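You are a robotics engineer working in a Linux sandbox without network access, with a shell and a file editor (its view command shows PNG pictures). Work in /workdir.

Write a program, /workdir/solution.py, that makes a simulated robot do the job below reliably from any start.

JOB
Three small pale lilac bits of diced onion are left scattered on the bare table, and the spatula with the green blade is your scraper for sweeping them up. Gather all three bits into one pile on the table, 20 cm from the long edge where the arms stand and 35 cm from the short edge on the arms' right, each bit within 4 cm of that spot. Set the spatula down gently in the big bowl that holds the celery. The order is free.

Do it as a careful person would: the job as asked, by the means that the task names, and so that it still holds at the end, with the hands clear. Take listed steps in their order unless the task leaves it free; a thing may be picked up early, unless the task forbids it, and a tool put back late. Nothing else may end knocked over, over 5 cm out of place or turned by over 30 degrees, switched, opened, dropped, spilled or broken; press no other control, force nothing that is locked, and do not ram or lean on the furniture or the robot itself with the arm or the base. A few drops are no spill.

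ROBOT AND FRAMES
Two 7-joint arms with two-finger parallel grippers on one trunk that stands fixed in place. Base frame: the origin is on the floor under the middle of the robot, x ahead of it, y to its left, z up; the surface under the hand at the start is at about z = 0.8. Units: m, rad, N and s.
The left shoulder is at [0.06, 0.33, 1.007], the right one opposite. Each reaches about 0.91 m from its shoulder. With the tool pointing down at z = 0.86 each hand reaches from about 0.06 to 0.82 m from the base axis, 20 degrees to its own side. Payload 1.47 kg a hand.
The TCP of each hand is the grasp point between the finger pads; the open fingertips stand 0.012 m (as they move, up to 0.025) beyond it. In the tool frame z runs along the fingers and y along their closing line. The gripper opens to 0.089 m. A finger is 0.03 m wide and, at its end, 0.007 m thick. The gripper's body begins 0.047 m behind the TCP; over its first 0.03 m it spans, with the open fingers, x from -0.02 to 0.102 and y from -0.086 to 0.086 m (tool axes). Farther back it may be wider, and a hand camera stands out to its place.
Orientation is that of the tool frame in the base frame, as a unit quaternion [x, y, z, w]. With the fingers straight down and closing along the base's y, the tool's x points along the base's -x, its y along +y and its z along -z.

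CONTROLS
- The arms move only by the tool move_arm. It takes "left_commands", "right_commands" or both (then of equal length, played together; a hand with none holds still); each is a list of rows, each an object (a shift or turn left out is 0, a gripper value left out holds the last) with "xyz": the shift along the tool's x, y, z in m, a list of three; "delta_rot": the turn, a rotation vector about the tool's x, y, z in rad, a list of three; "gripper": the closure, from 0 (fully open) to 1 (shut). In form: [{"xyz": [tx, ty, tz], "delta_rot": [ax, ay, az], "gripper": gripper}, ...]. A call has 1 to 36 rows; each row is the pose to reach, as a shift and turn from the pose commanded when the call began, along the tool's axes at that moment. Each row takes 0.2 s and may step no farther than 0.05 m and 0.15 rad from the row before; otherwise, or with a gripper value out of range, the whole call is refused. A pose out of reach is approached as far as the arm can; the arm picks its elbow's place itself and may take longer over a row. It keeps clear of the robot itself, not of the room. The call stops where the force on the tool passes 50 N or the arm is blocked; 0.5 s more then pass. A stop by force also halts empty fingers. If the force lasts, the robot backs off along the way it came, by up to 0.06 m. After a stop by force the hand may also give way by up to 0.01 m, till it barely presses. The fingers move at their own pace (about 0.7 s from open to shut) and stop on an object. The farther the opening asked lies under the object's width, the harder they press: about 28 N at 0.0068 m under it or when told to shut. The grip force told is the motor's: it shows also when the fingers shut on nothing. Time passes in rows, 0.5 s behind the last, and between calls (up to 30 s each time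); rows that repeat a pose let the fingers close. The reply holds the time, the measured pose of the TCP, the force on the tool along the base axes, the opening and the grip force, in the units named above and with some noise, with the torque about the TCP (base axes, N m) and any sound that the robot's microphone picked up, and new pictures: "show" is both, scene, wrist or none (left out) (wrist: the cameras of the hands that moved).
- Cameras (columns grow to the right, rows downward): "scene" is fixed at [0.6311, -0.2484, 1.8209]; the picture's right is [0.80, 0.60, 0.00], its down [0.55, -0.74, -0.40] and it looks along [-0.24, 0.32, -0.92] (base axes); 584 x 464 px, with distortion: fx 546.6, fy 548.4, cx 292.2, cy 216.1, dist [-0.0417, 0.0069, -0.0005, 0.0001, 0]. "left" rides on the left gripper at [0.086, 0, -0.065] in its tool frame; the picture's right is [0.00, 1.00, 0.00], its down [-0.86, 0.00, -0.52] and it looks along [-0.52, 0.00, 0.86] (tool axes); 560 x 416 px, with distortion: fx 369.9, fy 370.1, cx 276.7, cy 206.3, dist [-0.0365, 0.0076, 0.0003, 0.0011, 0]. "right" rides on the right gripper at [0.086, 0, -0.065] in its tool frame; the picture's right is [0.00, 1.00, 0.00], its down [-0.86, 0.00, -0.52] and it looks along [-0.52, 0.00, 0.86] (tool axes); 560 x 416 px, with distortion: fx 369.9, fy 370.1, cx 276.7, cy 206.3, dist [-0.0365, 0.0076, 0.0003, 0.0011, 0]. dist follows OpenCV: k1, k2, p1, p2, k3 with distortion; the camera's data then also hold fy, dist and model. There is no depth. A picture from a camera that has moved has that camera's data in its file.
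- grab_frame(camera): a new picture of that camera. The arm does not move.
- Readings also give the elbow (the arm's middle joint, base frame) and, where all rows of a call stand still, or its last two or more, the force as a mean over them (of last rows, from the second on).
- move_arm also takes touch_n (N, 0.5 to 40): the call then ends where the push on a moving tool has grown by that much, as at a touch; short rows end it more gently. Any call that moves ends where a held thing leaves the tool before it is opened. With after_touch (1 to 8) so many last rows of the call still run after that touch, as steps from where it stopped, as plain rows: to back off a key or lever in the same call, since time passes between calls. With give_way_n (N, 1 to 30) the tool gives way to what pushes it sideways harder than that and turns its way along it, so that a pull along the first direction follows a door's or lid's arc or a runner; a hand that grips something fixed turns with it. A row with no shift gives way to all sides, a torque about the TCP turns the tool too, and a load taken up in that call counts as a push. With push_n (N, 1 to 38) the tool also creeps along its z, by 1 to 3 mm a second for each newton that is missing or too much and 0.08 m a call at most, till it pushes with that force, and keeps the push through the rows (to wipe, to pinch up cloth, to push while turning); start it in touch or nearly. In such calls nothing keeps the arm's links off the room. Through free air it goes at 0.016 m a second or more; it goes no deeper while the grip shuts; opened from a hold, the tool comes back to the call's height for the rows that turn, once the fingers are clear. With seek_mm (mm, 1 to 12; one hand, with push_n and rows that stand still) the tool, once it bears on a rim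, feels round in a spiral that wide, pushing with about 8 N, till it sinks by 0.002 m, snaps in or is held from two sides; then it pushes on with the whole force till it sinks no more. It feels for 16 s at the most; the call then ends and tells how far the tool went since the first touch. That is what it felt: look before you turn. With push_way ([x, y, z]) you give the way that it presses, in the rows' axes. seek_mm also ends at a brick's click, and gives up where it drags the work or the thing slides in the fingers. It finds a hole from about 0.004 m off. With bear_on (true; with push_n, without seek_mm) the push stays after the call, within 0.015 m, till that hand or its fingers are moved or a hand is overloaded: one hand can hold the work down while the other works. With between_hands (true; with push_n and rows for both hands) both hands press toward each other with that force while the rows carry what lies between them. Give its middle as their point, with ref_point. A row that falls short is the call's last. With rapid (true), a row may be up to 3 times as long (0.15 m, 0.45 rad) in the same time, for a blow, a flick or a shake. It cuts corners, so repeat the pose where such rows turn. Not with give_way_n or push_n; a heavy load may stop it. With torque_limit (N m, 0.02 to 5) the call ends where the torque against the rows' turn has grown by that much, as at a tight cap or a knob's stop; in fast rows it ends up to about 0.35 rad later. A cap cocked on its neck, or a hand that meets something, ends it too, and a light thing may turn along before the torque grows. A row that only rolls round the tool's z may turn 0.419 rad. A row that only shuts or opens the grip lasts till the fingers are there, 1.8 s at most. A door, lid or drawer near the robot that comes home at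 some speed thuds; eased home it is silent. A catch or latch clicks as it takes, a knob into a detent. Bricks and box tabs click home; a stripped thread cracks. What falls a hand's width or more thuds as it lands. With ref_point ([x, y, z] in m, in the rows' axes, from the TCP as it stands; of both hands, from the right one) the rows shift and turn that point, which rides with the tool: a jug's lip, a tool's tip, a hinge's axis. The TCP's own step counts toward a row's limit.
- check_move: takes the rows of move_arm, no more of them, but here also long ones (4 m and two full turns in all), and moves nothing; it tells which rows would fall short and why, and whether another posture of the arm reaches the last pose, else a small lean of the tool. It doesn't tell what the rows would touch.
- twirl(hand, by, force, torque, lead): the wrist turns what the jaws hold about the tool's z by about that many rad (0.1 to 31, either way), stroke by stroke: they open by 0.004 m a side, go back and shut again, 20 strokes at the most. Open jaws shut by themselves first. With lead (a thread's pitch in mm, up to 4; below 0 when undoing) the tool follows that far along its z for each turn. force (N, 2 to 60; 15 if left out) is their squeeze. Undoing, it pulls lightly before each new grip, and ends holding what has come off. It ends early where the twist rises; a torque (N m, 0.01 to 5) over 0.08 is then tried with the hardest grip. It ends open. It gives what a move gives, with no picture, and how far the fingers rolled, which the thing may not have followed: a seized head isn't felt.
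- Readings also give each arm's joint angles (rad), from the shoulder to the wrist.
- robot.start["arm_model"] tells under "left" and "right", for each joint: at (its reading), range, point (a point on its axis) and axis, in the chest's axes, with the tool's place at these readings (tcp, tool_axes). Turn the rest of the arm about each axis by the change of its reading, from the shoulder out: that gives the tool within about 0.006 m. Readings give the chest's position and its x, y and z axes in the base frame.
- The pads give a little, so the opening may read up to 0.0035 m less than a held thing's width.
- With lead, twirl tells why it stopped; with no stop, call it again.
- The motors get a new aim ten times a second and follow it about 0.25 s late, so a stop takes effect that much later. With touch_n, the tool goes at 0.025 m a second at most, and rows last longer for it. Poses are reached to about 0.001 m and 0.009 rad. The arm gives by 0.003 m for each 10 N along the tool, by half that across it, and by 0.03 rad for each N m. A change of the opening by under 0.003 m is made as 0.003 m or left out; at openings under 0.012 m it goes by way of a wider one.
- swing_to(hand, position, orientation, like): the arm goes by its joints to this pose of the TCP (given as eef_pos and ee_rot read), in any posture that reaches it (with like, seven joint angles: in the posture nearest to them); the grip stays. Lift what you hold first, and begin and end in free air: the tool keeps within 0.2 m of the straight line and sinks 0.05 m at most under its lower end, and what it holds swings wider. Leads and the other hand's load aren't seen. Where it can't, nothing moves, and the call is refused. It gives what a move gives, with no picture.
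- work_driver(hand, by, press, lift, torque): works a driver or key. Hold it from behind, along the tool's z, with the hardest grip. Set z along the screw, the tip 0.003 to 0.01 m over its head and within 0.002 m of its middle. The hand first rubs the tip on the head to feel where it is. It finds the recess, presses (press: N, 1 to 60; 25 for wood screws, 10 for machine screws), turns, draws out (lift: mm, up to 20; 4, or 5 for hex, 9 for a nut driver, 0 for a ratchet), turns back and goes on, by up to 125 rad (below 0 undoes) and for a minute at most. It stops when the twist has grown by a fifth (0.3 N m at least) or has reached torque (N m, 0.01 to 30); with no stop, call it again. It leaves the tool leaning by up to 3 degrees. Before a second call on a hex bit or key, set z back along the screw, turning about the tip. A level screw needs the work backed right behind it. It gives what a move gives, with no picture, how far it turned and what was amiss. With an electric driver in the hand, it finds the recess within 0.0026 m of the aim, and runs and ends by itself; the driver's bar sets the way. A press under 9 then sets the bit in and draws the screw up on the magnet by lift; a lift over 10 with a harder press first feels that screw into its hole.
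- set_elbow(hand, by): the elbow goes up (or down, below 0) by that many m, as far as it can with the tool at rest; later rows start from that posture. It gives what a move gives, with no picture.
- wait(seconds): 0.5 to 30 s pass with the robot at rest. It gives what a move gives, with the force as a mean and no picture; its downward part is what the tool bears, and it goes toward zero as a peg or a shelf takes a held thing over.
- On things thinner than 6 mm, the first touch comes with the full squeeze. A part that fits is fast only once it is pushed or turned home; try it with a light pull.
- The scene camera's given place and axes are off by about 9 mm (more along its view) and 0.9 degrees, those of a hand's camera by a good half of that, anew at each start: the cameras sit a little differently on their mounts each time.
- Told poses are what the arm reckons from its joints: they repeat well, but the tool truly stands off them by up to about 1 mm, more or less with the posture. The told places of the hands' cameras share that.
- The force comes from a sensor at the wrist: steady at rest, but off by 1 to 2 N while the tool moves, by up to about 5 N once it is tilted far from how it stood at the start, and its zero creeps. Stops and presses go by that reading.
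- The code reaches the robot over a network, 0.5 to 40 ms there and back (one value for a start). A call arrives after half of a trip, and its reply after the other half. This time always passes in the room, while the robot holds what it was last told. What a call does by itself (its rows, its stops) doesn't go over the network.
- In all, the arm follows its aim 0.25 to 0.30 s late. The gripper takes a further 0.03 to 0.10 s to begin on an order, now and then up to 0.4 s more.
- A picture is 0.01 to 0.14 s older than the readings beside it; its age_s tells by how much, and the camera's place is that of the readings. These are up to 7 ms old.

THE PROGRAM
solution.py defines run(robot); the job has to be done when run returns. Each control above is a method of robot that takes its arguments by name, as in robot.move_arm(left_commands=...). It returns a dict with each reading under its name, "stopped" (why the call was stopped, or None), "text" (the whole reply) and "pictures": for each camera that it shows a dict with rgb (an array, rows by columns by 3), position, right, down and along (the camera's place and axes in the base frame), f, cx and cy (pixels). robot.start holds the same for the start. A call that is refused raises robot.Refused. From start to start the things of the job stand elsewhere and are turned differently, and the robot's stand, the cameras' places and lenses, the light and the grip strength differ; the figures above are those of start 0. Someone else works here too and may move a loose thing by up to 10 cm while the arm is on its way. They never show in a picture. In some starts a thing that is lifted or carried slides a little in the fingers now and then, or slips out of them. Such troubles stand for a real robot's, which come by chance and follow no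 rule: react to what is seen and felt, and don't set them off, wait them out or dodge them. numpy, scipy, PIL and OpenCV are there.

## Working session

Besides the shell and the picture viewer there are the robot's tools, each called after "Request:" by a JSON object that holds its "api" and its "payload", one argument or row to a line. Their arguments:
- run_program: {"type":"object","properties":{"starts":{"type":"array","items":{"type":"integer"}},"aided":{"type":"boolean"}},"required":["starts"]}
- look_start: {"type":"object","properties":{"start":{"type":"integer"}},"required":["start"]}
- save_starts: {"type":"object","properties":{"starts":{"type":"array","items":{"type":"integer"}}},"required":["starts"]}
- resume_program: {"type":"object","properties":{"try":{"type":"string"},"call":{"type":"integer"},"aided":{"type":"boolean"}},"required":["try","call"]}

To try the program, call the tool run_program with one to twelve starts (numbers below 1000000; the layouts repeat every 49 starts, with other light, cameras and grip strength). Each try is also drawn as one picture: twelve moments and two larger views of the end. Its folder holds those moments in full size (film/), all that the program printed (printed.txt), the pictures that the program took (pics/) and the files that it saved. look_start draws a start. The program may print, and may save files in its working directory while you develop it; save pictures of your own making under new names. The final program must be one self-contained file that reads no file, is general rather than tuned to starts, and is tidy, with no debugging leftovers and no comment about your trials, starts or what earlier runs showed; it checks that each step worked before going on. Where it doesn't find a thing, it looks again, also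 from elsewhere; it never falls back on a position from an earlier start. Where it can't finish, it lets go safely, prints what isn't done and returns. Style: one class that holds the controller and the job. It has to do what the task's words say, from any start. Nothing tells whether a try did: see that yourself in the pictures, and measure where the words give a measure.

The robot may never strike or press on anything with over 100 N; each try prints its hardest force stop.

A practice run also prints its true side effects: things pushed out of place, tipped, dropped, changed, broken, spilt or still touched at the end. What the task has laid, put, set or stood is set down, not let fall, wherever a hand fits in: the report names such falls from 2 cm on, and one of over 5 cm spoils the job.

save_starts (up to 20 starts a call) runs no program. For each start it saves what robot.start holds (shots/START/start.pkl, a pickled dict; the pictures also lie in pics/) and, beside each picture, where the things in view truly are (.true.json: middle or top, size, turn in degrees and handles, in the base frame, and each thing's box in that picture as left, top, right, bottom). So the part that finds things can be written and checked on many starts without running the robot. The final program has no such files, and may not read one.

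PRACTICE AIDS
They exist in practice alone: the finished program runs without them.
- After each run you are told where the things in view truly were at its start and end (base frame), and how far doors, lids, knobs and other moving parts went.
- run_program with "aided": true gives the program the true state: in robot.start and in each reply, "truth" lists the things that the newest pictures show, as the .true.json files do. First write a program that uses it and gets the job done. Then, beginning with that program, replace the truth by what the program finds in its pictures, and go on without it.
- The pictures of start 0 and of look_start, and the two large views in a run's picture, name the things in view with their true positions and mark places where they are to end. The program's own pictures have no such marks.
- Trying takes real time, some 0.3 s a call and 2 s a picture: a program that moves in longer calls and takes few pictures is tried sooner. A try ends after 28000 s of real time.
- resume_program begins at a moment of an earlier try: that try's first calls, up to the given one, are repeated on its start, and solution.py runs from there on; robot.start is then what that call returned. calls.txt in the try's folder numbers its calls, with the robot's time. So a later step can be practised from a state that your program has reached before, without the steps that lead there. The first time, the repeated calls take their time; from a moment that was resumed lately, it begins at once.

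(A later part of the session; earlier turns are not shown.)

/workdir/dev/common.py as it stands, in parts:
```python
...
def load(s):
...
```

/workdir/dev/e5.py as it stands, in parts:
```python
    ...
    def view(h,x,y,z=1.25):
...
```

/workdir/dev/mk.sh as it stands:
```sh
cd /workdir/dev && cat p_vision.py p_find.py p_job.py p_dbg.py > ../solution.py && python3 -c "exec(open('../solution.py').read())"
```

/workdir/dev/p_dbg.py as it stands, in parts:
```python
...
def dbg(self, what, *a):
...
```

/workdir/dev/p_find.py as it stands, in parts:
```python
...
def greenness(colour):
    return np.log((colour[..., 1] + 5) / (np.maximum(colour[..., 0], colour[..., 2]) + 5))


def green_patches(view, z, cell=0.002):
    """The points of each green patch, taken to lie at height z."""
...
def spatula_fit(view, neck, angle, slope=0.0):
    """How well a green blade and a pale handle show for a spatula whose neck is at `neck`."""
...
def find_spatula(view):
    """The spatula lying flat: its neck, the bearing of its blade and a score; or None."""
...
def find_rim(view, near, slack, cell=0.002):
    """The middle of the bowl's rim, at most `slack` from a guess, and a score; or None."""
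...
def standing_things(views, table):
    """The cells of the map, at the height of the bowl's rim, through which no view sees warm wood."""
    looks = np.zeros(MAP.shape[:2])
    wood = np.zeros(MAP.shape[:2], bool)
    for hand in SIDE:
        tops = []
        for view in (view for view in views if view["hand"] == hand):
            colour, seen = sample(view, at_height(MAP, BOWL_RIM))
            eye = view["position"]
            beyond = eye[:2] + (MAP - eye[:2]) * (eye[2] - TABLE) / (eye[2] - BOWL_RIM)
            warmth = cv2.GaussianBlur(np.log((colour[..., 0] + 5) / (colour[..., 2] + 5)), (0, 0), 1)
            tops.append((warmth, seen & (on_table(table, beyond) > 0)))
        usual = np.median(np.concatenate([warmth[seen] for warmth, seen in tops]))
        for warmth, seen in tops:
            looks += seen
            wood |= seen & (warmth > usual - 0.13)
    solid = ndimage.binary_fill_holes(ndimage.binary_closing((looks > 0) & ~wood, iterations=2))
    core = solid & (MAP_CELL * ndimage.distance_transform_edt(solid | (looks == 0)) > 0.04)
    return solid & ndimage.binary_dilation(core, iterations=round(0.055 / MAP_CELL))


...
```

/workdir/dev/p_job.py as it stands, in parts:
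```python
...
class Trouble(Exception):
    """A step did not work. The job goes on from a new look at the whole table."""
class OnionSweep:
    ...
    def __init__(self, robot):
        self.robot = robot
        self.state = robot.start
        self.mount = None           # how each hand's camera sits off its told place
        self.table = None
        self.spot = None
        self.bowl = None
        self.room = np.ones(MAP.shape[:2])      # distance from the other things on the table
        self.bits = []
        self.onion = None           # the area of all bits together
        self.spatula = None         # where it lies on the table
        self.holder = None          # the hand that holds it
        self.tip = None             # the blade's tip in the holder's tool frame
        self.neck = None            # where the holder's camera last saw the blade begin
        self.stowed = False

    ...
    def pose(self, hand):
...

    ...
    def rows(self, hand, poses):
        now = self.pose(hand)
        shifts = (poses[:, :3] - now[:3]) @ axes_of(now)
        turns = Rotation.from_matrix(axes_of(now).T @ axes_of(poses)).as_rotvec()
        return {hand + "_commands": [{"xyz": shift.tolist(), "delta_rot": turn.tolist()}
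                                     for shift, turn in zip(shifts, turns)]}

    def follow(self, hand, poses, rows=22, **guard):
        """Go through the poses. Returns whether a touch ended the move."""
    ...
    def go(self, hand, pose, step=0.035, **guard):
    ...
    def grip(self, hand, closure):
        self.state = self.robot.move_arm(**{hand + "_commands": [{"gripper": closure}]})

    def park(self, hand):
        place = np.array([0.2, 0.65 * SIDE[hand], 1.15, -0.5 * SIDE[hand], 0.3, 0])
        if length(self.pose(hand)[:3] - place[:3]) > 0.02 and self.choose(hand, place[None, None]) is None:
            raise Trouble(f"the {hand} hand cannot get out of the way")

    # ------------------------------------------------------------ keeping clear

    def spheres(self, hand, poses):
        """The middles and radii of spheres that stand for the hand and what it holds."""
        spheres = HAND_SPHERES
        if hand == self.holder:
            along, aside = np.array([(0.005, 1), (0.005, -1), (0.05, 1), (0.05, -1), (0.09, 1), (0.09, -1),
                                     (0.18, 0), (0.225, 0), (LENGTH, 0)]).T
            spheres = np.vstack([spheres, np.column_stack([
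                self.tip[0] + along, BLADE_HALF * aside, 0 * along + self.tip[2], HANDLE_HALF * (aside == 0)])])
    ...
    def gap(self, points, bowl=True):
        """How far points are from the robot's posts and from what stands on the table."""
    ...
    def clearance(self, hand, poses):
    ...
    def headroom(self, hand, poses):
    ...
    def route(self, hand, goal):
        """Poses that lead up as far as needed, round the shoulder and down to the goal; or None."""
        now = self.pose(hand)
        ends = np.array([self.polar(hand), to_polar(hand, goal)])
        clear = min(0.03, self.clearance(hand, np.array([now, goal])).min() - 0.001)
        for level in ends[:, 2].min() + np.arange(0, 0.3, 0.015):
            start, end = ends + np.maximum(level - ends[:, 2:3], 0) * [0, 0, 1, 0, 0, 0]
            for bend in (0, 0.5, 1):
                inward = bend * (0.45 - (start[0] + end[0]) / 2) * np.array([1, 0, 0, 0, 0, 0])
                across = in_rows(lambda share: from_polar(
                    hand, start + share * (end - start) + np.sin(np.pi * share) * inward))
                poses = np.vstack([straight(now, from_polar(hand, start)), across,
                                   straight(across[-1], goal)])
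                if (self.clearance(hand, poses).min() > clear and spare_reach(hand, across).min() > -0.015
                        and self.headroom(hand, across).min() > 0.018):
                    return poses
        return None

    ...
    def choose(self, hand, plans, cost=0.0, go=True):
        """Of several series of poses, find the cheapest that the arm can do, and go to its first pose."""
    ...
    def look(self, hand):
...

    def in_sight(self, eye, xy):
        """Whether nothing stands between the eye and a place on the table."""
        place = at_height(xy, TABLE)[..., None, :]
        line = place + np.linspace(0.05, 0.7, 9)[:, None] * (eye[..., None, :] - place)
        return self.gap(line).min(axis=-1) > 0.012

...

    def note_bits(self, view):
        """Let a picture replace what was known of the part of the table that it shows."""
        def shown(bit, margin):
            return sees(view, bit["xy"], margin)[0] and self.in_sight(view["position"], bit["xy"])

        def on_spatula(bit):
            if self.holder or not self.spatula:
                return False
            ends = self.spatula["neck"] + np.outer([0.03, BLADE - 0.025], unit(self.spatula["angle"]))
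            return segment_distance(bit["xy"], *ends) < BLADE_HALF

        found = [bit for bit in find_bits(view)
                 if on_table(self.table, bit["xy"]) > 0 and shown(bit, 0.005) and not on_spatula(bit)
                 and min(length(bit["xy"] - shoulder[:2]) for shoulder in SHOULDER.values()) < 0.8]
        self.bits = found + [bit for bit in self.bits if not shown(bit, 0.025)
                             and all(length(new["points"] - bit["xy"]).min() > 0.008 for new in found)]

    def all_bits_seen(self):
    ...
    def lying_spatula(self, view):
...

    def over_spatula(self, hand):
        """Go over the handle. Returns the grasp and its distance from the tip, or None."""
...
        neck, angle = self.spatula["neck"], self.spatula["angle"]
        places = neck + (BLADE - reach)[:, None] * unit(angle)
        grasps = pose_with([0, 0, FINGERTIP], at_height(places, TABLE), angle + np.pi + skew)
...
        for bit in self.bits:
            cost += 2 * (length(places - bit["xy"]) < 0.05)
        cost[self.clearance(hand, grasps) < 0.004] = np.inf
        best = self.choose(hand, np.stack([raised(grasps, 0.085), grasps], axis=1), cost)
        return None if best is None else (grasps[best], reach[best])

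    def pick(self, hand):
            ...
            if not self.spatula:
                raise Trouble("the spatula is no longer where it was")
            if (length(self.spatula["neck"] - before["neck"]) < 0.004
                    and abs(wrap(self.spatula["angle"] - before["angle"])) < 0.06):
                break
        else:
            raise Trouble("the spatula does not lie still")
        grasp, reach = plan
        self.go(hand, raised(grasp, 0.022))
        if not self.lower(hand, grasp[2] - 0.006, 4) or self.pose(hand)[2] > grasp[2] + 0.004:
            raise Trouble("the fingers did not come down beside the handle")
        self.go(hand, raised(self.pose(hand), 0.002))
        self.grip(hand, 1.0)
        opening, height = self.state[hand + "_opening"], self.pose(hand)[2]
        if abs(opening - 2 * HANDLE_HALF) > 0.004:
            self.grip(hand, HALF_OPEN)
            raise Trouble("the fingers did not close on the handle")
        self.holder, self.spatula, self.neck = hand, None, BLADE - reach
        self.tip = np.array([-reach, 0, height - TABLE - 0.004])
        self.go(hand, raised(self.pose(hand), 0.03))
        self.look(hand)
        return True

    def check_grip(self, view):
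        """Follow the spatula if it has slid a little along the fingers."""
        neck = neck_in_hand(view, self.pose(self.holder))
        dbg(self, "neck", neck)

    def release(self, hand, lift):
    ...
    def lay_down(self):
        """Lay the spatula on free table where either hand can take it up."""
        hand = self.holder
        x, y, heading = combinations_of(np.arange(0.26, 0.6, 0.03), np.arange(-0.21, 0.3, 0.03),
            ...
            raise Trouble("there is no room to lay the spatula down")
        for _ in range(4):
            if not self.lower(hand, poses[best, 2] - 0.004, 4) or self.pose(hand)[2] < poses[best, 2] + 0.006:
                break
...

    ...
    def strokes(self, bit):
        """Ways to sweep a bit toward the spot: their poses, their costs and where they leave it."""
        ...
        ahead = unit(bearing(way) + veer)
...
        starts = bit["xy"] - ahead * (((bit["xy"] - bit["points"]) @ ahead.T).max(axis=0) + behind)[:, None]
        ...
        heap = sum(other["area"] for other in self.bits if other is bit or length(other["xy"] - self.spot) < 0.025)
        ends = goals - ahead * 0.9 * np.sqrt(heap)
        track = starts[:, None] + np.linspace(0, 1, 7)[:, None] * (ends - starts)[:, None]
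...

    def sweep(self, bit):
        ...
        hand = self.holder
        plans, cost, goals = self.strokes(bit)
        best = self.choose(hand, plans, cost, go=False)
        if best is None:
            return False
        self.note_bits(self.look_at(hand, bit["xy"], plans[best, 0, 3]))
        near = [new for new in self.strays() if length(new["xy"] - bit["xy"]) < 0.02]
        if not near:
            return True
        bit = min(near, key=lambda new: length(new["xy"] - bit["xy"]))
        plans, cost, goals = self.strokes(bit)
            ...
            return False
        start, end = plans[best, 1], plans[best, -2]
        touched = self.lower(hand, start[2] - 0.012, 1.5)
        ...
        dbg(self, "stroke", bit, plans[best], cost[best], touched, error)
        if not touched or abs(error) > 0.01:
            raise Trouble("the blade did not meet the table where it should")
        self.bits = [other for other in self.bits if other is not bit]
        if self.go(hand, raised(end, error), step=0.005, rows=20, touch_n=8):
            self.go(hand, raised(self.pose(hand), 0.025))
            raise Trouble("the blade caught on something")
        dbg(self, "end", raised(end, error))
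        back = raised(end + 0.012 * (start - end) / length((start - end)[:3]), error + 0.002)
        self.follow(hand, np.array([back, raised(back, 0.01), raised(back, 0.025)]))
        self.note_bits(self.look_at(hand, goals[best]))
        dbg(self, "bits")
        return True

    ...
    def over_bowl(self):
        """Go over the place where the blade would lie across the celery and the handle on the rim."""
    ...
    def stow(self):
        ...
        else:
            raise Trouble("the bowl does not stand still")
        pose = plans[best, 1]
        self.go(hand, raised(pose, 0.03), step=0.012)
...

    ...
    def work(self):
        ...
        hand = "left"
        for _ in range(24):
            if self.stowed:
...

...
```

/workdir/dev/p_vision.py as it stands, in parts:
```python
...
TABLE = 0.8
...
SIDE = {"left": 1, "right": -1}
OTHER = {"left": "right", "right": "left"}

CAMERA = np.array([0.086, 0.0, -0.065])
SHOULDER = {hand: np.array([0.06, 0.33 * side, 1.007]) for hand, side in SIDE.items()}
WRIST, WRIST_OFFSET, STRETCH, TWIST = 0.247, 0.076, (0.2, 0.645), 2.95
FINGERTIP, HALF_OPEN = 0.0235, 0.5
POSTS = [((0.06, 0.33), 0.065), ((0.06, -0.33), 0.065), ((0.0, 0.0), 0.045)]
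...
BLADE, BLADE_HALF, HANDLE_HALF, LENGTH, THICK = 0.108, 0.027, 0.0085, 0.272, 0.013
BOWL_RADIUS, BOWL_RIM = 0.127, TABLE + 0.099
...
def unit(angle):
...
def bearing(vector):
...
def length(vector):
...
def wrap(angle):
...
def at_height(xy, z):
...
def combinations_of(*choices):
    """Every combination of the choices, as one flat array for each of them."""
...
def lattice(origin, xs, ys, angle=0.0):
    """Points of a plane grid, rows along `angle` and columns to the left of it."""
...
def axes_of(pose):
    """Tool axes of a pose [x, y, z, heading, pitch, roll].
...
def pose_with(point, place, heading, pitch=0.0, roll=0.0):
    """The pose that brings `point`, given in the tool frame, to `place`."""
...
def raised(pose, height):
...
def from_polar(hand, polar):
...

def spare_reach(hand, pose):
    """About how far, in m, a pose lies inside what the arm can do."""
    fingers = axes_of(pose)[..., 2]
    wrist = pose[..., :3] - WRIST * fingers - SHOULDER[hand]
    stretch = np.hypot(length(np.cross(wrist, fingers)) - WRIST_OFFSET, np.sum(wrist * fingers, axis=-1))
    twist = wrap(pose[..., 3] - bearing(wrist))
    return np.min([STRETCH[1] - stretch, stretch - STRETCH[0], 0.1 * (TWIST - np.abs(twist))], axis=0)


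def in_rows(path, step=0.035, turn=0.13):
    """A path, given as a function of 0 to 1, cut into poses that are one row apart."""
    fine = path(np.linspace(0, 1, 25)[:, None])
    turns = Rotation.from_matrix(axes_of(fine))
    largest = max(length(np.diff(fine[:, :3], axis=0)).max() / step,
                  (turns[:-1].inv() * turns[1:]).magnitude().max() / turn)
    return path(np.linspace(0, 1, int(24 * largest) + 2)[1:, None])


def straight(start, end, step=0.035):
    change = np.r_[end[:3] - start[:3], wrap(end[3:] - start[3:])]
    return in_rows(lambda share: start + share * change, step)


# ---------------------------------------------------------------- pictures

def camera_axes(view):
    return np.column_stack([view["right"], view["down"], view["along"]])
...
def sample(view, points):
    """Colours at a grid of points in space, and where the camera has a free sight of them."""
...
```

```bash
cd /workdir/runs; grep -e '    q' -e stroke -e hover -e trouble -e reject 016_start6/log.txt | cut -c1-130 | sed 's/, /,/g' | awk '/reject/{n++; if(n>2) next} !/reject/{n=0} {print}' | head -60
```

```text
    q left [0.36,1.36,0.38,-1.86,0.3,0.0] [0.1,-0.9,-0.9,1.9,-0.4,1.7,-1.1] [-0.13,0.4,1.23]
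    q right [0.26,0.43,0.36,1.14,0.49,-0.0] [0.3,-0.7,0.1,2.2,0.5,1.4,-1.2] [-0.08,-0.38,1.26]
    q right [0.38,-0.09,0.36,1.66,0.49,0.0] [0.3,-0.3,-0.3,1.9,0.4,1.6,-1.6] [0.02,-0.36,1.3]
    q right [0.59,0.15,0.36,1.42,0.49,0.0] [0.3,0.5,-0.2,1.0,0.6,1.6,-1.4] [0.24,-0.29,1.24]
    q right [0.55,-0.35,0.36,1.93,0.49,-0.0] [-0.2,0.4,-0.3,1.1,0.6,1.9,-1.9] [0.2,-0.37,1.26]
    q right [0.48,-0.65,0.36,2.23,0.49,-0.0] [-0.3,0.1,-0.4,1.5,0.4,1.9,-2.2] [0.12,-0.37,1.3]
    q right [0.31,-0.77,0.36,2.33,0.49,0.0] [-0.2,-0.6,-0.4,2.0,0.2,1.9,-2.0] [-0.06,-0.32,1.28]
    q right [0.36,-1.36,0.38,1.86,0.3,0.0] [-0.6,-0.4,-0.6,1.9,0.1,1.6,-1.6] [-0.03,-0.3,1.29]
    q left [0.36,-0.08,0.36,-1.49,0.49,-0.0] [1.0,-0.5,-0.6,2.0,0.2,1.4,-1.2] [0.03,0.43,1.28]
    q left [0.6,-0.01,0.36,-1.56,0.5,0.0] [0.4,0.7,-0.8,0.8,1.0,1.9,-1.6] [0.27,0.29,1.21]
    q left [0.56,0.47,0.36,-2.04,0.49,-0.0] [0.1,0.5,-1.0,1.0,0.9,2.1,-2.1] [0.24,0.36,1.25]
    q left [0.31,0.67,0.36,-2.24,0.49,0.0] [0.4,-0.8,-0.6,2.1,0.1,1.8,-1.7] [-0.09,0.42,1.25]
    q left [0.41,-0.41,0.15,1.91,-0.0,-0.0] [-0.0,-0.2,0.4,2.4,0.1,0.9,1.8] [0.06,0.31,1.3]
t50 hover left 0.135 ([0.431,0.14],266,1.54)
  reject left [0.47,-1.71,0.11,1.45,0.61,0.0] row 18,19,20 (row 18: the arm would meet the other arm; short by 0.025 m and 
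    q left [0.59,-1.38,0.18,1.9,0.35,0.0] [0.8,0.5,0.8,1.5,-0.7,1.5,2.2] [0.16,0.18,1.24]
    q left [0.47,-1.6,0.08,1.87,0.96,-0.01] [2.2,0.2,-0.6,2.1,-0.9,1.3,2.2] [0.03,0.23,1.29]
t73 stroke left [0.216,-0.098] len 0.17 rel 0 slope 55 cost 0.0 True err -0.0017
    q left [0.55,-1.33,0.11,1.6,0.61,0.0] [2.0,0.5,-0.8,1.8,-0.4,0.9,1.7] [0.03,0.16,1.25]
    q left [0.59,-0.84,0.11,1.1,0.61,-0.0] [1.3,0.6,-0.7,1.6,-0.2,0.7,1.2] [0.14,0.14,1.22]
    q left [0.54,-0.71,0.04,1.05,1.2,-0.01] [1.6,1.0,-1.3,1.9,-0.5,0.2,1.6] [0.11,0.07,1.15]
t95 stroke left [0.627,0.031] len 0.30 rel -180 slope 69 cost 1.6 True err -0.0024
    q left [0.55,-1.34,0.11,1.6,0.61,-0.01] [2.2,0.6,-1.0,1.9,-0.2,0.9,1.6] [-0.0,0.16,1.24]
    q left [0.46,-1.29,0.11,1.02,0.61,0.0] [2.2,0.3,-1.1,2.2,-0.5,0.5,1.3] [0.03,0.22,1.28]
    q left [0.44,-0.98,0.08,0.58,0.96,-0.0] [2.0,0.6,-1.3,2.2,-0.7,-0.2,1.4] [0.03,0.14,1.24]
t122 stroke left [0.413,-0.078] len 0.06 rel -180 slope 55 cost 0.5 True err -0.0020
    q left [0.32,-1.29,0.11,0.51,0.61,-0.0] [2.1,-0.4,-1.0,2.6,-1.3,0.5,1.4] [0.14,0.38,1.29]
    q left [0.41,-0.63,0.11,2.46,0.61,0.0] [1.7,-0.2,-1.0,2.3,-0.5,1.5,2.7] [0.11,0.34,1.3]
    q left [0.29,-0.66,0.08,2.56,0.96,0.01] [1.4,-0.6,-0.6,2.6,-0.6,1.9,3.0] [0.07,0.45,1.28]
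t143 stroke left [0.249,0.261] len 0.35 rel -180 slope 55 cost 0.5 True err -0.0017
    q left [0.53,-1.35,0.11,2.39,0.61,-0.0] [1.7,0.3,-0.3,1.9,-0.3,1.5,2.5] [0.07,0.19,1.27]
t163 trouble 20 
    q left [0.44,-1.1,0.12,2.49,0.0,0.0] [1.5,0.0,-0.4,2.3,0.0,0.8,2.5] [0.08,0.28,1.3]
    q left [0.36,1.36,0.38,-1.86,0.3,-0.0] [0.5,-1.2,-0.8,1.8,-0.7,2.0,-0.8] [-0.15,0.5,1.14]
    q right [0.26,0.43,0.36,1.15,0.49,0.0] [0.0,-0.7,0.2,2.2,0.6,1.5,-1.3] [-0.1,-0.32,1.26]
    q right [0.38,-0.08,0.36,1.65,0.49,0.0] [-0.1,-0.3,-0.0,1.9,0.5,1.6,-1.6] [0.02,-0.33,1.3]
    q right [0.59,0.15,0.36,1.42,0.49,-0.0] [0.1,0.5,0.1,1.0,0.4,1.6,-1.4] [0.24,-0.31,1.24]
    q right [0.55,-0.35,0.36,1.92,0.49,0.0] [-0.4,0.3,-0.0,1.1,0.5,1.8,-1.8] [0.2,-0.38,1.26]
    q right [0.48,-0.65,0.36,2.23,0.49,-0.0] [-0.5,0.1,-0.1,1.5,0.4,1.9,-2.2] [0.11,-0.37,1.3]
    q right [0.3,-0.77,0.36,2.34,0.49,-0.0] [-0.6,-0.5,-0.1,2.0,0.3,2.0,-2.2] [-0.03,-0.28,1.28]
    q right [0.36,-1.36,0.38,1.86,0.3,0.0] [-0.9,-0.4,-0.3,1.9,0.2,1.7,-1.7] [0.01,-0.29,1.3]
    q left [0.36,-0.08,0.36,-1.49,0.49,-0.0] [1.6,-0.9,-0.9,2.0,-0.3,1.4,-0.8] [0.1,0.54,1.22]
    q left [0.6,-0.01,0.36,-1.56,0.49,-0.0] [2.6,-0.9,-1.8,0.8,-0.5,1.7,-1.1] [0.29,0.4,1.19]
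    q left [0.56,0.47,0.36,-2.04,0.49,0.0] [1.9,-0.9,-1.5,1.1,-0.4,1.9,-1.4] [0.18,0.52,1.2]
    q left [0.31,0.67,0.36,-2.25,0.49,0.0] [0.9,-1.1,-0.7,2.0,-0.2,1.8,-1.3] [-0.07,0.54,1.18]
    q left [0.44,-1.09,0.15,2.49,-0.0,0.0] [0.8,-0.0,0.3,2.3,0.0,0.9,2.5] [0.08,0.29,1.3]
t233 hover left 0.135 ([0.256,-0.086],260,1.58)
    q left [0.39,-1.32,0.11,1.32,0.61,-0.0] [0.8,-0.1,0.4,2.4,-0.8,0.8,1.8] [0.06,0.31,1.3]
    q left [0.32,-0.36,0.08,-1.19,0.96,-0.0] [-0.9,0.8,1.5,2.2,-2.9,-0.4,1.7] [0.22,0.47,1.22]
t254 stroke left [0.362,0.044] len 0.11 rel 0 slope 55 cost 0.0 True err -0.0008
    q left [0.38,-0.45,0.11,-0.87,0.62,0.0] [-0.3,0.3,0.7,2.0,-2.7,-0.6,1.9] [0.2,0.33,1.27]
  reject left [0.63,-0.19,0.12,0.06,0.39,0.0] row 14,15,16,17,18,19 (row 14: the arm is stretched; short by 0.004 m and 
  reject left [0.63,-0.21,0.12,0.34,0.39,0.0] row 14,15,16,17,18,19 (row 14: the arm is stretched; short by 0.005 m and 
    q left [0.47,-0.62,0.12,-0.77,-0.0,-0.0] [0.7,0.6,-0.1,1.5,-3.1,-1.1,2.3] [0.22,0.2,1.22]
    q left [0.36,1.36,0.38,4.42,0.3,0.01] [-2.1,0.3,1.0,1.4,-3.1,-1.7,1.5] [0.05,0.44,1.28]
    q right [0.55,0.8,0.15,-2.19,-0.0,-0.0] [0.2,0.4,0.7,1.8,-0.3,1.1,2.4] [0.2,-0.27,1.26]
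t298 hover right 0.135 None
t298 trouble 35 
    q right [0.26,0.43,0.36,1.14,0.49,-0.0] [0.4,-0.7,0.0,2.2,0.4,1.4,-1.2] [-0.08,-0.39,1.26]
    q right [0.38,-0.08,0.36,1.65,0.49,-0.0] [0.4,-0.3,-0.4,1.9,0.4,1.5,-1.6] [0.02,-0.37,1.3]
```

```bash
cd /workdir/dev && cat > t5.py <<'EOF'
import pickle,sys
exec(open('p_vision.py').read()); exec(open('p_find.py').read())
for r,c,y in (('014_start5',(0.371,0.129),89),('014_start8',(0.451,0.273),123),('014_start3',(0.489,0.392),-78),('014_start4',(0.37,0.279),-26)):
    sh=pickle.load(open(f'../runs/{r}/shots.pkl','rb')); v=sh[10][2]; y=np.radians(y)
    nk=np.array(c)+0.027*unit(y)
    col,seen=sample(v,at_height(lattice(nk,np.linspace(0.02,0.1,5),np.array([0,0.015]),y),0.808))
    print(r,[len(p) for p in green_patches(v,0.808)],np.round(spatula_fit(v,at_height(nk,0.808),y),2),greenness(col).round(2).ravel(),col[-1,0], find_spatula(v))
EOF
python3 t5.py
```

```text
014_start5 [484] [0.31 0.62] [ 0.06  0.12  0.04  0.03  0.06 -0.01  0.05 -0.01  0.01 -0.03] [139. 184. 183.] None
014_start8 [793] [0.54 0.66] [0.14 0.18 0.14 0.09 0.14 0.09 0.13 0.08 0.1  0.08] [136. 183. 165.] None
014_start3 [590] [0.27 0.77] [0.24 0.25 0.23 0.21 0.26 0.2  0.27 0.18 0.22 0.08] [ 81. 127. 101.] None
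014_start4 [1293] [0.66 0.75] [0.21 0.24 0.25 0.26 0.27 0.26 0.25 0.32 0.26 0.25] [ 70. 113.  86.] {'neck': array([0.39306419, 0.26794056]), 'angle': np.float64(5.829964839401591), 'score': np.float32(1.5107226)}
```

```bash
cd /workdir/dev && python3 - <<'EOF'
s=open('p_find.py').read()
s=s.replace('''    return np.log((colour[..., 1] + 5) / (np.maximum(colour[..., 0], colour[..., 2]) + 5))
''','''    """Above zero for green, also where a sheen pales it toward cyan."""
    red, green, blue = np.moveaxis(np.log(colour + 5), -1, 0)
    return np.minimum(green - red, 0.5 * (green - red) + 0.75 * (green - blue))
''')
s=s.replace('''    for hand in SIDE:
        tops = []
''','''    for hand in {view["hand"] for view in views}:
        tops = []
''')
open('p_find.py','w').write(s)

s=open('p_vision.py').read()
s=s.replace('''WRIST, WRIST_OFFSET, STRETCH, TWIST = 0.247, 0.076, (0.2, 0.645), 2.95
''','''UPPER_ARM, FOREARM, FOREARM_KINK, WRIST_OFFSET, WRIST = 0.298, 0.351, 0.222, 0.076, 0.247
STRETCH, TWIST = (0.2, 0.645), 3.0
''')
old=s[s.index('def spare_reach'):s.index('def in_rows')]
new='''def spare_reach(hand, pose):
    """About how far, in m, a pose lies inside what the arm can do with its elbow up.

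    The limits are the arm's stretch, the last joint's ends, and the fingers coming in line with
    the forearm, where the wrist would flip over.
    """
    def normal(vector):
        return vector / np.maximum(length(vector), 1e-9)[..., None]

    axes = axes_of(pose)
    fingers = axes[..., 2]
    wrist = pose[..., :3] - WRIST * fingers - SHOULDER[hand]
    joint = wrist - WRIST_OFFSET * normal(np.cross(np.cross(fingers, wrist), fingers))
    stretch = length(joint)
    fold = np.arccos(np.clip((FOREARM ** 2 + stretch ** 2 - UPPER_ARM ** 2) / (2 * FOREARM * stretch), -1, 1))
    rise = np.arcsin(joint[..., 2] / stretch) - fold - FOREARM_KINK
    forearm = at_height(np.cos(rise)[..., None] * unit(bearing(joint)), np.sin(rise))
    level = at_height(unit(bearing(joint) + np.pi / 2), 0)
    aside, under = (np.sum(fingers * axis, axis=-1) for axis in (level, np.cross(level, forearm)))
    twist = np.arctan2(*(np.sum(forearm * axes[..., k], axis=-1) for k in (1, 0)))
    wound = np.abs(twist) * np.where(twist * wrap(pose[..., 3] - bearing(wrist)) < -4, 9, 1)
    return np.min([STRETCH[1] - stretch, stretch - STRETCH[0], 0.1 * (TWIST - wound),
                   0.2 * (np.hypot(aside, np.maximum(under, 0)) - 0.48), 0.2 * (under + 0.3)], axis=0)


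'''
s=s.replace(old,new)
open('p_vision.py','w').write(s)
EOF
python3 t5.py | cut -c1-60; cat > t6.py <<'EOF'
exec(open('p_vision.py').read().replace("    return np.min([STRETCH[1]","    print('   stretch %.2f aside %.2f under %.2f twist %.2f q5 %.2f q6 %.2f'%(stretch,aside,under,twist,np.arctan2(aside,under),np.arccos(np.sum(forearm*fingers))))\n    return np.min([STRETCH[1]"))
for p,q in (([0.41,-0.41,0.15,1.91,0,0],'0.1 0.9 1.8'),([0.29,-0.66,0.08,2.56,0.96,0],'-0.6 1.9 3.0'),([0.53,-1.35,0.11,2.39,0.61,0],'-0.3 1.5 2.5'),([0.44,-0.98,0.08,0.58,0.96,0],'-0.7 -0.2 1.4'),([0.47,-1.6,0.08,1.87,0.96,0],'-0.9 1.3 2.2'),([0.36,-0.08,0.36,-1.49,0.49,0],'0.2 1.4 -1.2'),([0.32,-0.36,0.08,-1.19,0.96,0],'flipped')):
    print(p,q); spare_reach('left',from_polar('left',np.array(p,float)))
EOF
python3 t6.py
```

```text
014_start5 [1255] [0.49 0.62] [0.21 0.3  0.19 0.19 0.22 0.13
014_start8 [1286] [0.7  0.66] [0.27 0.32 0.27 0.21 0.27 0.21
014_start3 [612] [0.27 0.77] [0.41 0.41 0.4  0.36 0.43 0.33 
014_start4 [1321] [0.66 0.75] [0.35 0.43 0.42 0.46 0.46 0.47
[0.41, -0.41, 0.15, 1.91, 0, 0] 0.1 0.9 1.8
   stretch 0.37 aside 0.00 under 0.79 twist 1.91 q5 0.00 q6 0.91
[0.29, -0.66, 0.08, 2.56, 0.96, 0] -0.6 1.9 3.0
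   stretch 0.26 aside 0.31 under 0.94 twist 2.87 q5 0.31 q6 1.71
[0.53, -1.35, 0.11, 2.39, 0.61, 0] -0.3 1.5 2.5
   stretch 0.48 aside 0.37 under 0.92 twist 2.57 q5 0.38 q6 1.47
[0.44, -0.98, 0.08, 0.58, 0.96, 0] -0.7 -0.2 1.4
   stretch 0.39 aside 0.41 under -0.26 twist 2.51 q5 2.13 q6 0.50
[0.47, -1.6, 0.08, 1.87, 0.96, 0] -0.9 1.3 2.2
   stretch 0.41 aside 0.77 under 0.60 twist 2.42 q5 0.91 q6 1.35
[0.36, -0.08, 0.36, -1.49, 0.49, 0] 0.2 1.4 -1.2
   stretch 0.45 aside -0.47 under 0.88 twist -1.62 q5 -0.49 q6 1.51
[0.32, -0.36, 0.08, -1.19, 0.96, 0] flipped
   stretch 0.26 aside -0.75 under 0.04 twist -2.41 q5 -1.52 q6 0.85
```

```bash
cd /workdir/dev && python3 - <<'EOF'
s=open('p_vision.py').read()
s=s.replace('''    wound = np.abs(twist) * np.where(twist * wrap(pose[..., 3] - bearing(wrist)) < -4, 9, 1)
    return np.min([STRETCH[1] - stretch, stretch - STRETCH[0], 0.1 * (TWIST - wound),
                   0.2 * (np.hypot(aside, np.maximum(under, 0)) - 0.48), 0.2 * (under + 0.3)], axis=0)
''','''    return np.min([STRETCH[1] - stretch, stretch - STRETCH[0], 0.1 * (TWIST - np.abs(twist)),
                   0.2 * (np.hypot(aside, under) - 0.48), 0.2 * under], axis=0)
''')
open('p_vision.py','w').write(s)

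s=open('p_job.py').read()
def sub(a,b,new):
    global s
    i=s.index(a); j=s.index(b,i); s=s[:i]+new+s[j:]
sub("        turns = Rotation.from_matrix(axes_of(now).T","        return {hand + \"_commands\"",'''        turns = Rotation.from_matrix(axes_of(now).T @ axes_of(poses)).as_rotvec()
        for before, turn in zip(turns, turns[1:]):
            if length(turn - before) > np.pi:
                turn *= 1 - 2 * np.pi / length(turn)
''')
sub("    def park(self, hand):","    # ------------------------------------------------------------ keeping clear",'''    def park(self, hand):
        """Take an empty hand out of the way, and straighten its posture if the arm has wound itself up."""
        side, joints = SIDE[hand], self.state[hand + "_joint angles"]
        place = np.array([0.2, 0.65 * side, 1.15, -0.5 * side, 0.3, 0])
        wound = max(abs(joints[2]), abs(joints[4])) > 1.7 or joints[5] < 0
        there = length(self.pose(hand)[:3] - place[:3]) < 0.02
        if wound or not (there or self.choose(hand, place[None, None]) is not None):
            self.go(hand, raised(self.pose(hand), max(1.12 - self.pose(hand)[2], 0)))
            self.state = self.robot.swing_to(
                hand=hand, position=place[:3].tolist(), like=[-1.3, -0.4, 0, 1.9, 0, 1.6, -1.8],
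                orientation=Rotation.from_matrix(axes_of(place)).as_quat().tolist())
            dbg(self, "swing", hand, joints, self.state[hand + "_joint angles"])

''')
sub("        for level in ends[:, 2].min()","                poses = np.vstack",'''
        def round_about(start, end, easing):
            def path(share):
                polar = start + share * (end - start)
                ease = easing * np.sin(np.pi / 2 * np.minimum(4 * np.minimum(share, 1 - share), 1))
                return from_polar(hand, polar + ease * [1, 0, 0, 0, 1, 1] * ([0.48, 0, 0, 0, 0.25, 0] - polar))
            return in_rows(path)

        for level in ends[:, 2].min() + np.arange(0, 0.3, 0.015):
            start, end = ends + np.maximum(level - ends[:, 2:3], 0) * [0, 0, 1, 0, 0, 0]
            for easing in (0, 0.5, 1):
                across = round_about(start, end, easing)
''')
sub("    def in_sight(self","    def note_bits",'''    def in_sight(self, eye, place):
        """Whether nothing stands between the eye and a place."""
        line = place + np.linspace(0.1, 0.7, 9)[:, None] * (eye[..., None, :] - place)
        return self.gap(line).min(axis=-1) > 0.012

    def look_at(self, hand, place, heading=None, past_handle=False):
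        """A close picture of a place, if need be off to one side of the handle that the hand holds."""
        turn, pitch, aside, height = combinations_of(
            np.radians(np.arange(0, 360, 15)), np.radians([20, 33, 46, 58]), [-0.42, 0.42] if past_handle else [0],
            [0.22, 0.25, 0.28, 0.33])
        rays = axes_of(np.column_stack([turn, pitch, 0 * turn])) @ (np.outer(aside, [0, 1, 0]) + SIGHT)[..., None]
        eyes = place + rays[..., 0] * height[:, None] / rays[:, 2]
        poses = pose_with(CAMERA, eyes, turn, pitch)
        cost = 2 * height + np.abs(pitch - 0.55) + length(poses[:, :2] - self.pose(hand)[:2])
        if heading is not None:
            cost += 0.4 * np.abs(wrap(turn - heading))
        fits = ((self.clearance(hand, poses) > 0.025) & (self.headroom(hand, poses) > 0.022)
                & self.in_sight(eyes, place))
        return None if self.choose(hand, poses[:, None], np.where(fits, cost, np.inf)) is None else self.look(hand)

    def look_for_bits(self, xy, heading=None):
        view = self.look_at(self.holder, at_height(xy, TABLE), heading, past_handle=True)
        if view:
            self.note_bits(view)

''')
s=s.replace('''self.in_sight(view["position"], bit["xy"])''','''self.in_sight(view["position"], at_height(bit["xy"], TABLE))''')
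s=s.replace('''        self.bits = found + [bit for bit in self.bits if not shown(bit, 0.025)
                             and all(length(new["points"] - bit["xy"]).min() > 0.008 for new in found)]
''','''        self.bits = [dict(bit, fresh=True) for bit in found] + [
            dict(bit, fresh=False) for bit in self.bits
            if not shown(bit, 0.025) and all(length(new["points"] - bit["xy"]).min() > 0.008 for new in found)]
''')
sub("    def over_spatula(self, hand):","        self.go(hand, raised(grasp, 0.022))",'''    def plan_grasp(self, hand, go):
        """A grasp of the handle and its distance from the tip, or None."""
        reach, skew = combinations_of([0.135, 0.15, 0.165, 0.18, 0.2], np.radians([0, -7, 7, -14, 14, -21, 21]))
        neck, angle = self.spatula["neck"], self.spatula["angle"]
        places = neck + (BLADE - reach)[:, None] * unit(angle)
        grasps = pose_with([0, 0, FINGERTIP], at_height(places, TABLE), angle + np.pi + skew)
        cost = 10 * (reach - 0.135) + 8 * np.abs(skew)
        for bit in self.bits:
            cost += 2 * (length(places - bit["xy"]) < 0.05)
        cost[self.clearance(hand, grasps) < 0.004] = np.inf
        best = self.choose(hand, np.stack([raised(grasps, 0.045), grasps], axis=1), cost, go)
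        return None if best is None else (grasps[best], reach[best])

    def pick(self, hand):
        """Take the spatula by its handle, close to the blade. Returns False if it is out of reach."""
        self.park(OTHER[hand])
        self.grip(hand, HALF_OPEN)
        for _ in range(5):
            before, plan = self.spatula, self.plan_grasp(hand, go=False)
            if plan is None:
                return False
            view = self.look_at(hand, at_height(before["neck"] + 0.03 * unit(before["angle"]), TABLE), plan[0][3])
            self.spatula = view and self.lying_spatula(view)
            dbg(self, "hover", hand, plan)
            if not self.spatula:
                raise Trouble("the spatula is no longer where it was")
            if length(self.spatula["neck"] - before["neck"]) < 0.015:
                break
        plan = self.plan_grasp(hand, go=True)
        if plan is None:
            return False
        grasp, reach = plan
''')
s=s.replace("        self.go(hand, raised(grasp, 0.022))\n","        self.go(hand, raised(grasp, 0.025))\n")
s=s.replace("height - TABLE - 0.004])","height - TABLE - 0.006])")
s=s.replace('''        self.holder, self.spatula, self.neck = hand, None, BLADE - reach
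''','''        self.holder, self.spatula = hand, None
''').replace('''        self.neck = None            # where the holder's camera last saw the blade begin
''','')
s=s.replace('''        dbg(self, "neck", neck)
''','''        dbg(self, "neck", neck)
''')
s=s.replace('''travel = np.where(veer == 0, length(way), min(0.09, length(way)))''','''legs = np.ceil(length(way) / 0.2)
        travel = np.where(veer == 0, length(way) / legs, min(0.09, length(way)))''')
s=s.replace("ends = goals - ahead * 0.9 * np.sqrt(heap)","ends = goals - ahead * 0.9 * np.sqrt(heap)")
sub("        plans, cost, goals = self.strokes(bit)\n        best = self.choose(hand, plans, cost, go=False)","        start, end = plans[best, 1]",'''        plans, cost, goals = self.strokes(bit)
        best = self.choose(hand, plans, cost, go=bit["fresh"])
        if best is None:
            return False
        if not bit["fresh"]:
            bit["fresh"] = True
            self.look_for_bits(bit["xy"], plans[best, 0, 3])
            return True
''')
sub("        if not touched or abs(error) > 0.01:","        self.bits = [other",'''        self.tip[2] += error / np.cos(start[4])
        if abs(self.tip[2] - 0.02) > 0.035:
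            raise Trouble("the spatula has turned in the fingers")
        if not touched or abs(error) > 0.004:
            self.go(hand, raised(self.pose(hand), 0.025))
            return True
''')
s=s.replace('''            self.go(hand, raised(self.pose(hand), 0.025))
            raise Trouble("the blade caught on something")
''','''            dbg(self, "caught", self.state["text"])
            self.go(hand, raised(self.pose(hand), 0.025))
            raise Trouble("the blade caught on something")
''')
s=s.replace('''        self.note_bits(self.look_at(hand, goals[best]))
        dbg(self, "bits")
''','''        for share in (0, 0.5, 1):
            self.look_for_bits(goals[best] + share * (bit["xy"] - goals[best]))
            dbg(self, "bits")
            if self.all_bits_seen():
                break
''')
sub("        for _ in range(4):\n            plans, cost = self.over_bowl()","        pose = plans[best, 1]",'''        if self.choose(hand, *self.over_bowl(), go=False) is None:
            return False
        view = self.look_at(hand, at_height(self.bowl["xy"], BOWL_RIM))
        rim = view and find_rim(view, self.bowl["xy"], 0.11)
        dbg(self, "rim", rim and (rim["xy"] - self.bowl["xy"]).round(3), rim and rim["score"])
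        if not rim:
            raise Trouble("the bowl is no longer where it was")
        self.bowl["xy"] = rim["xy"]
        plans, cost = self.over_bowl()
        best = self.choose(hand, plans, cost)
        if best is None:
            return False
        dbg(self, "bowl", plans[best, 1], cost[best], None)
''')
s=s.replace("for _ in range(24):","for _ in range(40):")
open('p_job.py','w').write(s)
s=open('p_vision.py').read()
s=s.replace('''CAMERA = np.array([0.086, 0.0, -0.065])
''','''CAMERA = np.array([0.086, 0.0, -0.065])
SIGHT = np.array([-0.45, 0.0, 0.89])    # a line of sight well clear of the fingers, in the tool frame
''')
open('p_vision.py','w').write(s)
EOF
sh mk.sh; python3 t3.py | python3 -c "
import sys,re
for l in sys.stdin: print(re.sub(r'FP.*miss','miss',re.sub(r'ang.*?S\[','S[',l)).strip()[:230])"
```

```text
20 S[(2,(1.67),-2,2,1)] B[(0,(0.89),[1,0]),(3,(0.75),[2,0])] miss[] 3s
26 S[(0,(1.76),0,1,0),(2,(1.85),1,1,0),(3,(1.67),0,0,0)] B[(0,(0.86),[2,-1]),(3,(0.57),[1,-1])] miss[] 3s
35 S[(0,(1.0),-3,-1,1),(3,(1.74),-1,0,1),(4,(1.46),-14,-3,0)] B[(3,(0.4),[1,-2])] miss[] 3s
46 S[(0,(1.02),0,-1,1),(2,(1.88),0,0,-1)] B[(0,(0.6),[4,-1]),(3,(0.78),[1,1])] miss[] 3s
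5 S[(0,(1.74),0,-1,0),(2,(1.79),-1,-1,0),(3,(1.85),-1,-1,0)] B[(0,(0.53),[-1,1]),(3,(0.8),[2,-1])] miss[] 3s
7 S[(0,(1.5),2,-1,-1),(4,(1.77),1,1,0)] B[(0,(0.6),[-1,-1]),(3,(0.86),[1,1])] miss[] 4s
1 S[(0,(1.5),-1,-1,0),(2,(1.71),-2,-1,0),(3,(1.08),-1,1,2)] B[(0,(0.91),[1,-2]),(3,(0.76),[3,1])] miss[] 4s
13 S[(0,(1.58),0,0,0),(1,(1.02),2,1,0),(2,(1.74),-2,-3,-1),(3,(1.4),-1,-2,0),(6,(0.73),108,-4,176)] B[(0,(0.8),[-2,0]),(3,(0.82),[-2,-1])] miss[] 4s
16 S[(2,(1.72),1,-1,1),(4,(1.83),1,-1,0),(5,(1.91),2,-2,0)] B[(3,(0.76),[0,-1])] miss[] 3s
17 S[(0,(1.83),0,-1,-1),(1,(1.52),-2,0,0),(2,(1.87),0,-1,0),(3,(1.69),-1,1,0),(6,(1.22),-1,0,0),(7,(1.18),-2,2,1)] B[(3,(0.71),[2,-1])] miss[] 4s
19 S[(0,(1.75),1,0,0),(4,(1.78),0,1,0),(5,(1.64),0,2,0)] B[(0,(0.87),[1,-1]),(3,(0.79),[1,1])] miss[] 3s
24 S[(0,(1.77),0,-2,-1),(2,(1.83),-1,-3,-1),(4,(1.78),0,0,0),(5,(1.82),0,-1,0)] B[(0,(0.6),[-1,-3]),(3,(0.78),[2,-2])] miss[] 4s
29 S[(2,(1.37),1,-1,-1),(5,(1.5),0,-1,-1)] B[(0,(0.87),[1,-1]),(3,(0.82),[1,-1])] miss[] 4s
33 S[(0,(1.76),-1,-2,0),(2,(1.87),-2,-2,0)] B[(0,(0.62),[-2,0]),(3,(0.73),[1,-3])] miss[] 3s
36 S[(0,(1.67),0,0,-1),(1,(1.77),1,-1,0),(2,(1.33),0,1,-1),(3,(1.65),0,0,-1),(6,(1.71),1,-1,-1),(7,(1.84),-1,-2,-1)] B[(0,(0.78),[2,-2]),(3,(0.81),[0,1])] miss[] 4s
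39 S[(5,(1.82),2,0,0)] B[(0,(0.6),[0,-2]),(3,(0.76),[-2,1])] miss[] 4s
44 S[(2,(1.69),0,1,1)] B[(0,(0.87),[0,-2]),(3,(0.81),[1,-2])] miss[] 3s
8 S[(0,(1.48),0,2,1),(2,(1.56),0,1,1),(4,(1.46),0,0,0),(5,(1.19),1,1,0)] B[(0,(0.75),[0,-3]),(3,(0.83),[0,0])] miss[] 4s
```

Request:
{"api": "run_program", "payload": {
  "starts": [1,3,5,6,8,9]
}}

```text
start 1: the program ran to its end; ended at 458 s after 291 calls; force stops 0; side effects: none; picture: runs/017_start1/film.png
truly, at the start (base frame, m): silicone spatula middle [0.369, 0.173, 0.806], turned -50.0 degrees; onion piece middle [0.449, -0.22, 0.801], turned -20.0 degrees; plank table top [0.72, 0.41, 0.8], turned -90.0 degrees; onion piece middle [0.378, -0.376, 0.801], turned -15.0 degrees; onion piece middle [0.424, -0.269, 0.802], turned 53.0 degrees; enamel bowl middle [0.721, 0.105, 0.849], turned -90.0 degrees
truly, at the end (base frame, m): silicone spatula middle [0.778, 0.104, 0.873], turned -179.0 degrees; onion piece middle [0.348, -0.146, 0.801], turned -61.0 degrees; plank table top [0.72, 0.41, 0.8], turned -90.0 degrees; onion piece middle [0.367, -0.165, 0.801], turned 2.0 degrees; onion piece middle [0.354, -0.157, 0.802], turned 82.0 degrees; enamel bowl middle [0.721, 0.105, 0.849], turned -90.0 degrees
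Starting over: the spatula has turned in the fingers
Starting over: the fingers did not come down beside the handle
ok spot [0.362, -0.157] shots 52

start 3: the program ran to its end; ended at 395 s after 238 calls; force stops 0; side effects: none; picture: runs/017_start3/film.png
truly, at the start (base frame, m): silicone spatula middle [0.489, 0.392, 0.806], turned -78.0 degrees; onion piece middle [0.376, 0.09, 0.801], turned -107.0 degrees; plank table top [0.72, 0.46, 0.8], turned -90.0 degrees; onion piece middle [0.521, -0.329, 0.801], turned 31.0 degrees; onion piece middle [0.301, -0.051, 0.802], turned 150.0 degrees; enamel bowl middle [0.721, 0.155, 0.849], turned -90.0 degrees; celery stick middle [0.67, 0.155, 0.808], turned -92.0 degrees
truly, at the end (base frame, m): silicone spatula middle [0.777, 0.17, 0.874], turned -165.0 degrees; plank table top [0.72, 0.46, 0.8], turned -90.0 degrees; onion piece middle [0.357, -0.106, 0.802], turned 134.0 degrees; enamel bowl middle [0.721, 0.155, 0.849], turned -90.0 degrees
Starting over: a bit is not where it should be
ok spot [0.362, -0.108] shots 41

start 5: the program ran to its end; ended at 521 s after 337 calls; force stops 0; side effects: none; picture: runs/017_start5/film.png
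truly, at the start (base frame, m): silicone spatula middle [0.371, 0.129, 0.806], turned 89.0 degrees; onion piece middle [0.249, 0.066, 0.801], turned -55.0 degrees; plank table top [0.72, 0.46, 0.8], turned -90.0 degrees; onion piece middle [0.559, -0.155, 0.801], turned 50.0 degrees; onion piece middle [0.698, -0.025, 0.802], turned -21.0 degrees; enamel bowl middle [0.721, 0.155, 0.849], turned -90.0 degrees; celery stick middle [0.67, 0.155, 0.808], turned -92.0 degrees
truly, at the end (base frame, m): silicone spatula middle [0.779, 0.159, 0.874], turned -171.0 degrees; onion piece middle [0.352, -0.11, 0.801], turned -56.0 degrees; plank table top [0.72, 0.46, 0.8], turned -90.0 degrees; onion piece middle [0.361, -0.107, 0.801], turned 141.0 degrees; onion piece middle [0.375, -0.096, 0.802], turned -43.0 degrees; enamel bowl middle [0.721, 0.155, 0.849], turned -90.0 degrees
Starting over: the spatula has turned in the fingers
Starting over: the blade caught on something
Starting over: the spatula slipped out of the fingers
ok spot [0.362, -0.108] shots 61

start 6: the program ran to its end; ended at 289 s after 185 calls; force stops 0; side effects: none; picture: runs/017_start6/film.png
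truly, at the start (base frame, m): silicone spatula middle [0.433, 0.168, 0.806], turned -94.0 degrees; onion piece middle [0.249, 0.262, 0.801], turned 141.0 degrees; onion piece middle [0.216, -0.097, 0.801], turned 12.0 degrees; onion piece middle [0.627, 0.031, 0.802], turned -151.0 degrees; enamel bowl middle [0.721, 0.206, 0.849], turned -90.0 degrees
truly, at the end (base frame, m): silicone spatula middle [0.773, 0.225, 0.873], turned -157.0 degrees; onion piece middle [0.364, -0.055, 0.801], turned 21.0 degrees; onion piece middle [0.37, -0.071, 0.802], turned -117.0 degrees; enamel bowl middle [0.721, 0.206, 0.849], turned -90.0 degrees
Starting over: the blade caught on something
ok spot [0.364, -0.058] shots 33

start 8: the program ran to its end; ended at 335 s after 187 calls; force stops 0; side effects: none; picture: runs/017_start8/film.png
truly, at the start (base frame, m): silicone spatula middle [0.451, 0.273, 0.806], turned 123.0 degrees; onion piece middle [0.249, 0.124, 0.801], turned -11.0 degrees; plank table top [0.72, 0.46, 0.8], turned -90.0 degrees; onion piece middle [0.602, -0.197, 0.802], turned -179.0 degrees; enamel bowl middle [0.721, 0.155, 0.849], turned -90.0 degrees
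truly, at the end (base frame, m): silicone spatula middle [0.677, 0.183, 0.869], turned -23.0 degrees; onion piece middle [0.365, -0.085, 0.801], turned -19.0 degrees; onion piece middle [0.348, -0.109, 0.801], turned -88.0 degrees; onion piece middle [0.363, -0.117, 0.802], turned -158.0 degrees; enamel bowl middle [0.721, 0.155, 0.849], turned -90.0 degrees
ok spot [0.363, -0.107] shots 26

start 9: the program ran to its end; ended at 312 s after 201 calls; force stops 0; side effects: none; picture: runs/017_start9/film.png
truly, at the start (base frame, m): silicone spatula middle [0.462, 0.351, 0.806], turned 9.0 degrees; onion piece middle [0.48, -0.237, 0.801], turned 141.0 degrees; plank table top [0.77, 0.41, 0.8], turned -90.0 degrees; onion piece middle [0.449, -0.333, 0.801], turned -139.0 degrees; onion piece middle [0.486, -0.024, 0.802], turned -153.0 degrees; enamel bowl middle [0.771, 0.105, 0.849], turned -90.0 degrees
truly, at the end (base frame, m): silicone spatula middle [0.816, 0.094, 0.868], turned 175.0 degrees; onion piece middle [0.403, -0.165, 0.801], turned 176.0 degrees; plank table top [0.77, 0.41, 0.8], turned -90.0 degrees; onion piece middle [0.421, -0.162, 0.801], turned -166.0 degrees; onion piece middle [0.415, -0.149, 0.802], turned -179.0 degrees; enamel bowl middle [0.771, 0.105, 0.849], turned -90.0 degrees
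Starting over: a bit is not where it should be
ok spot [0.413, -0.157] shots 38
```

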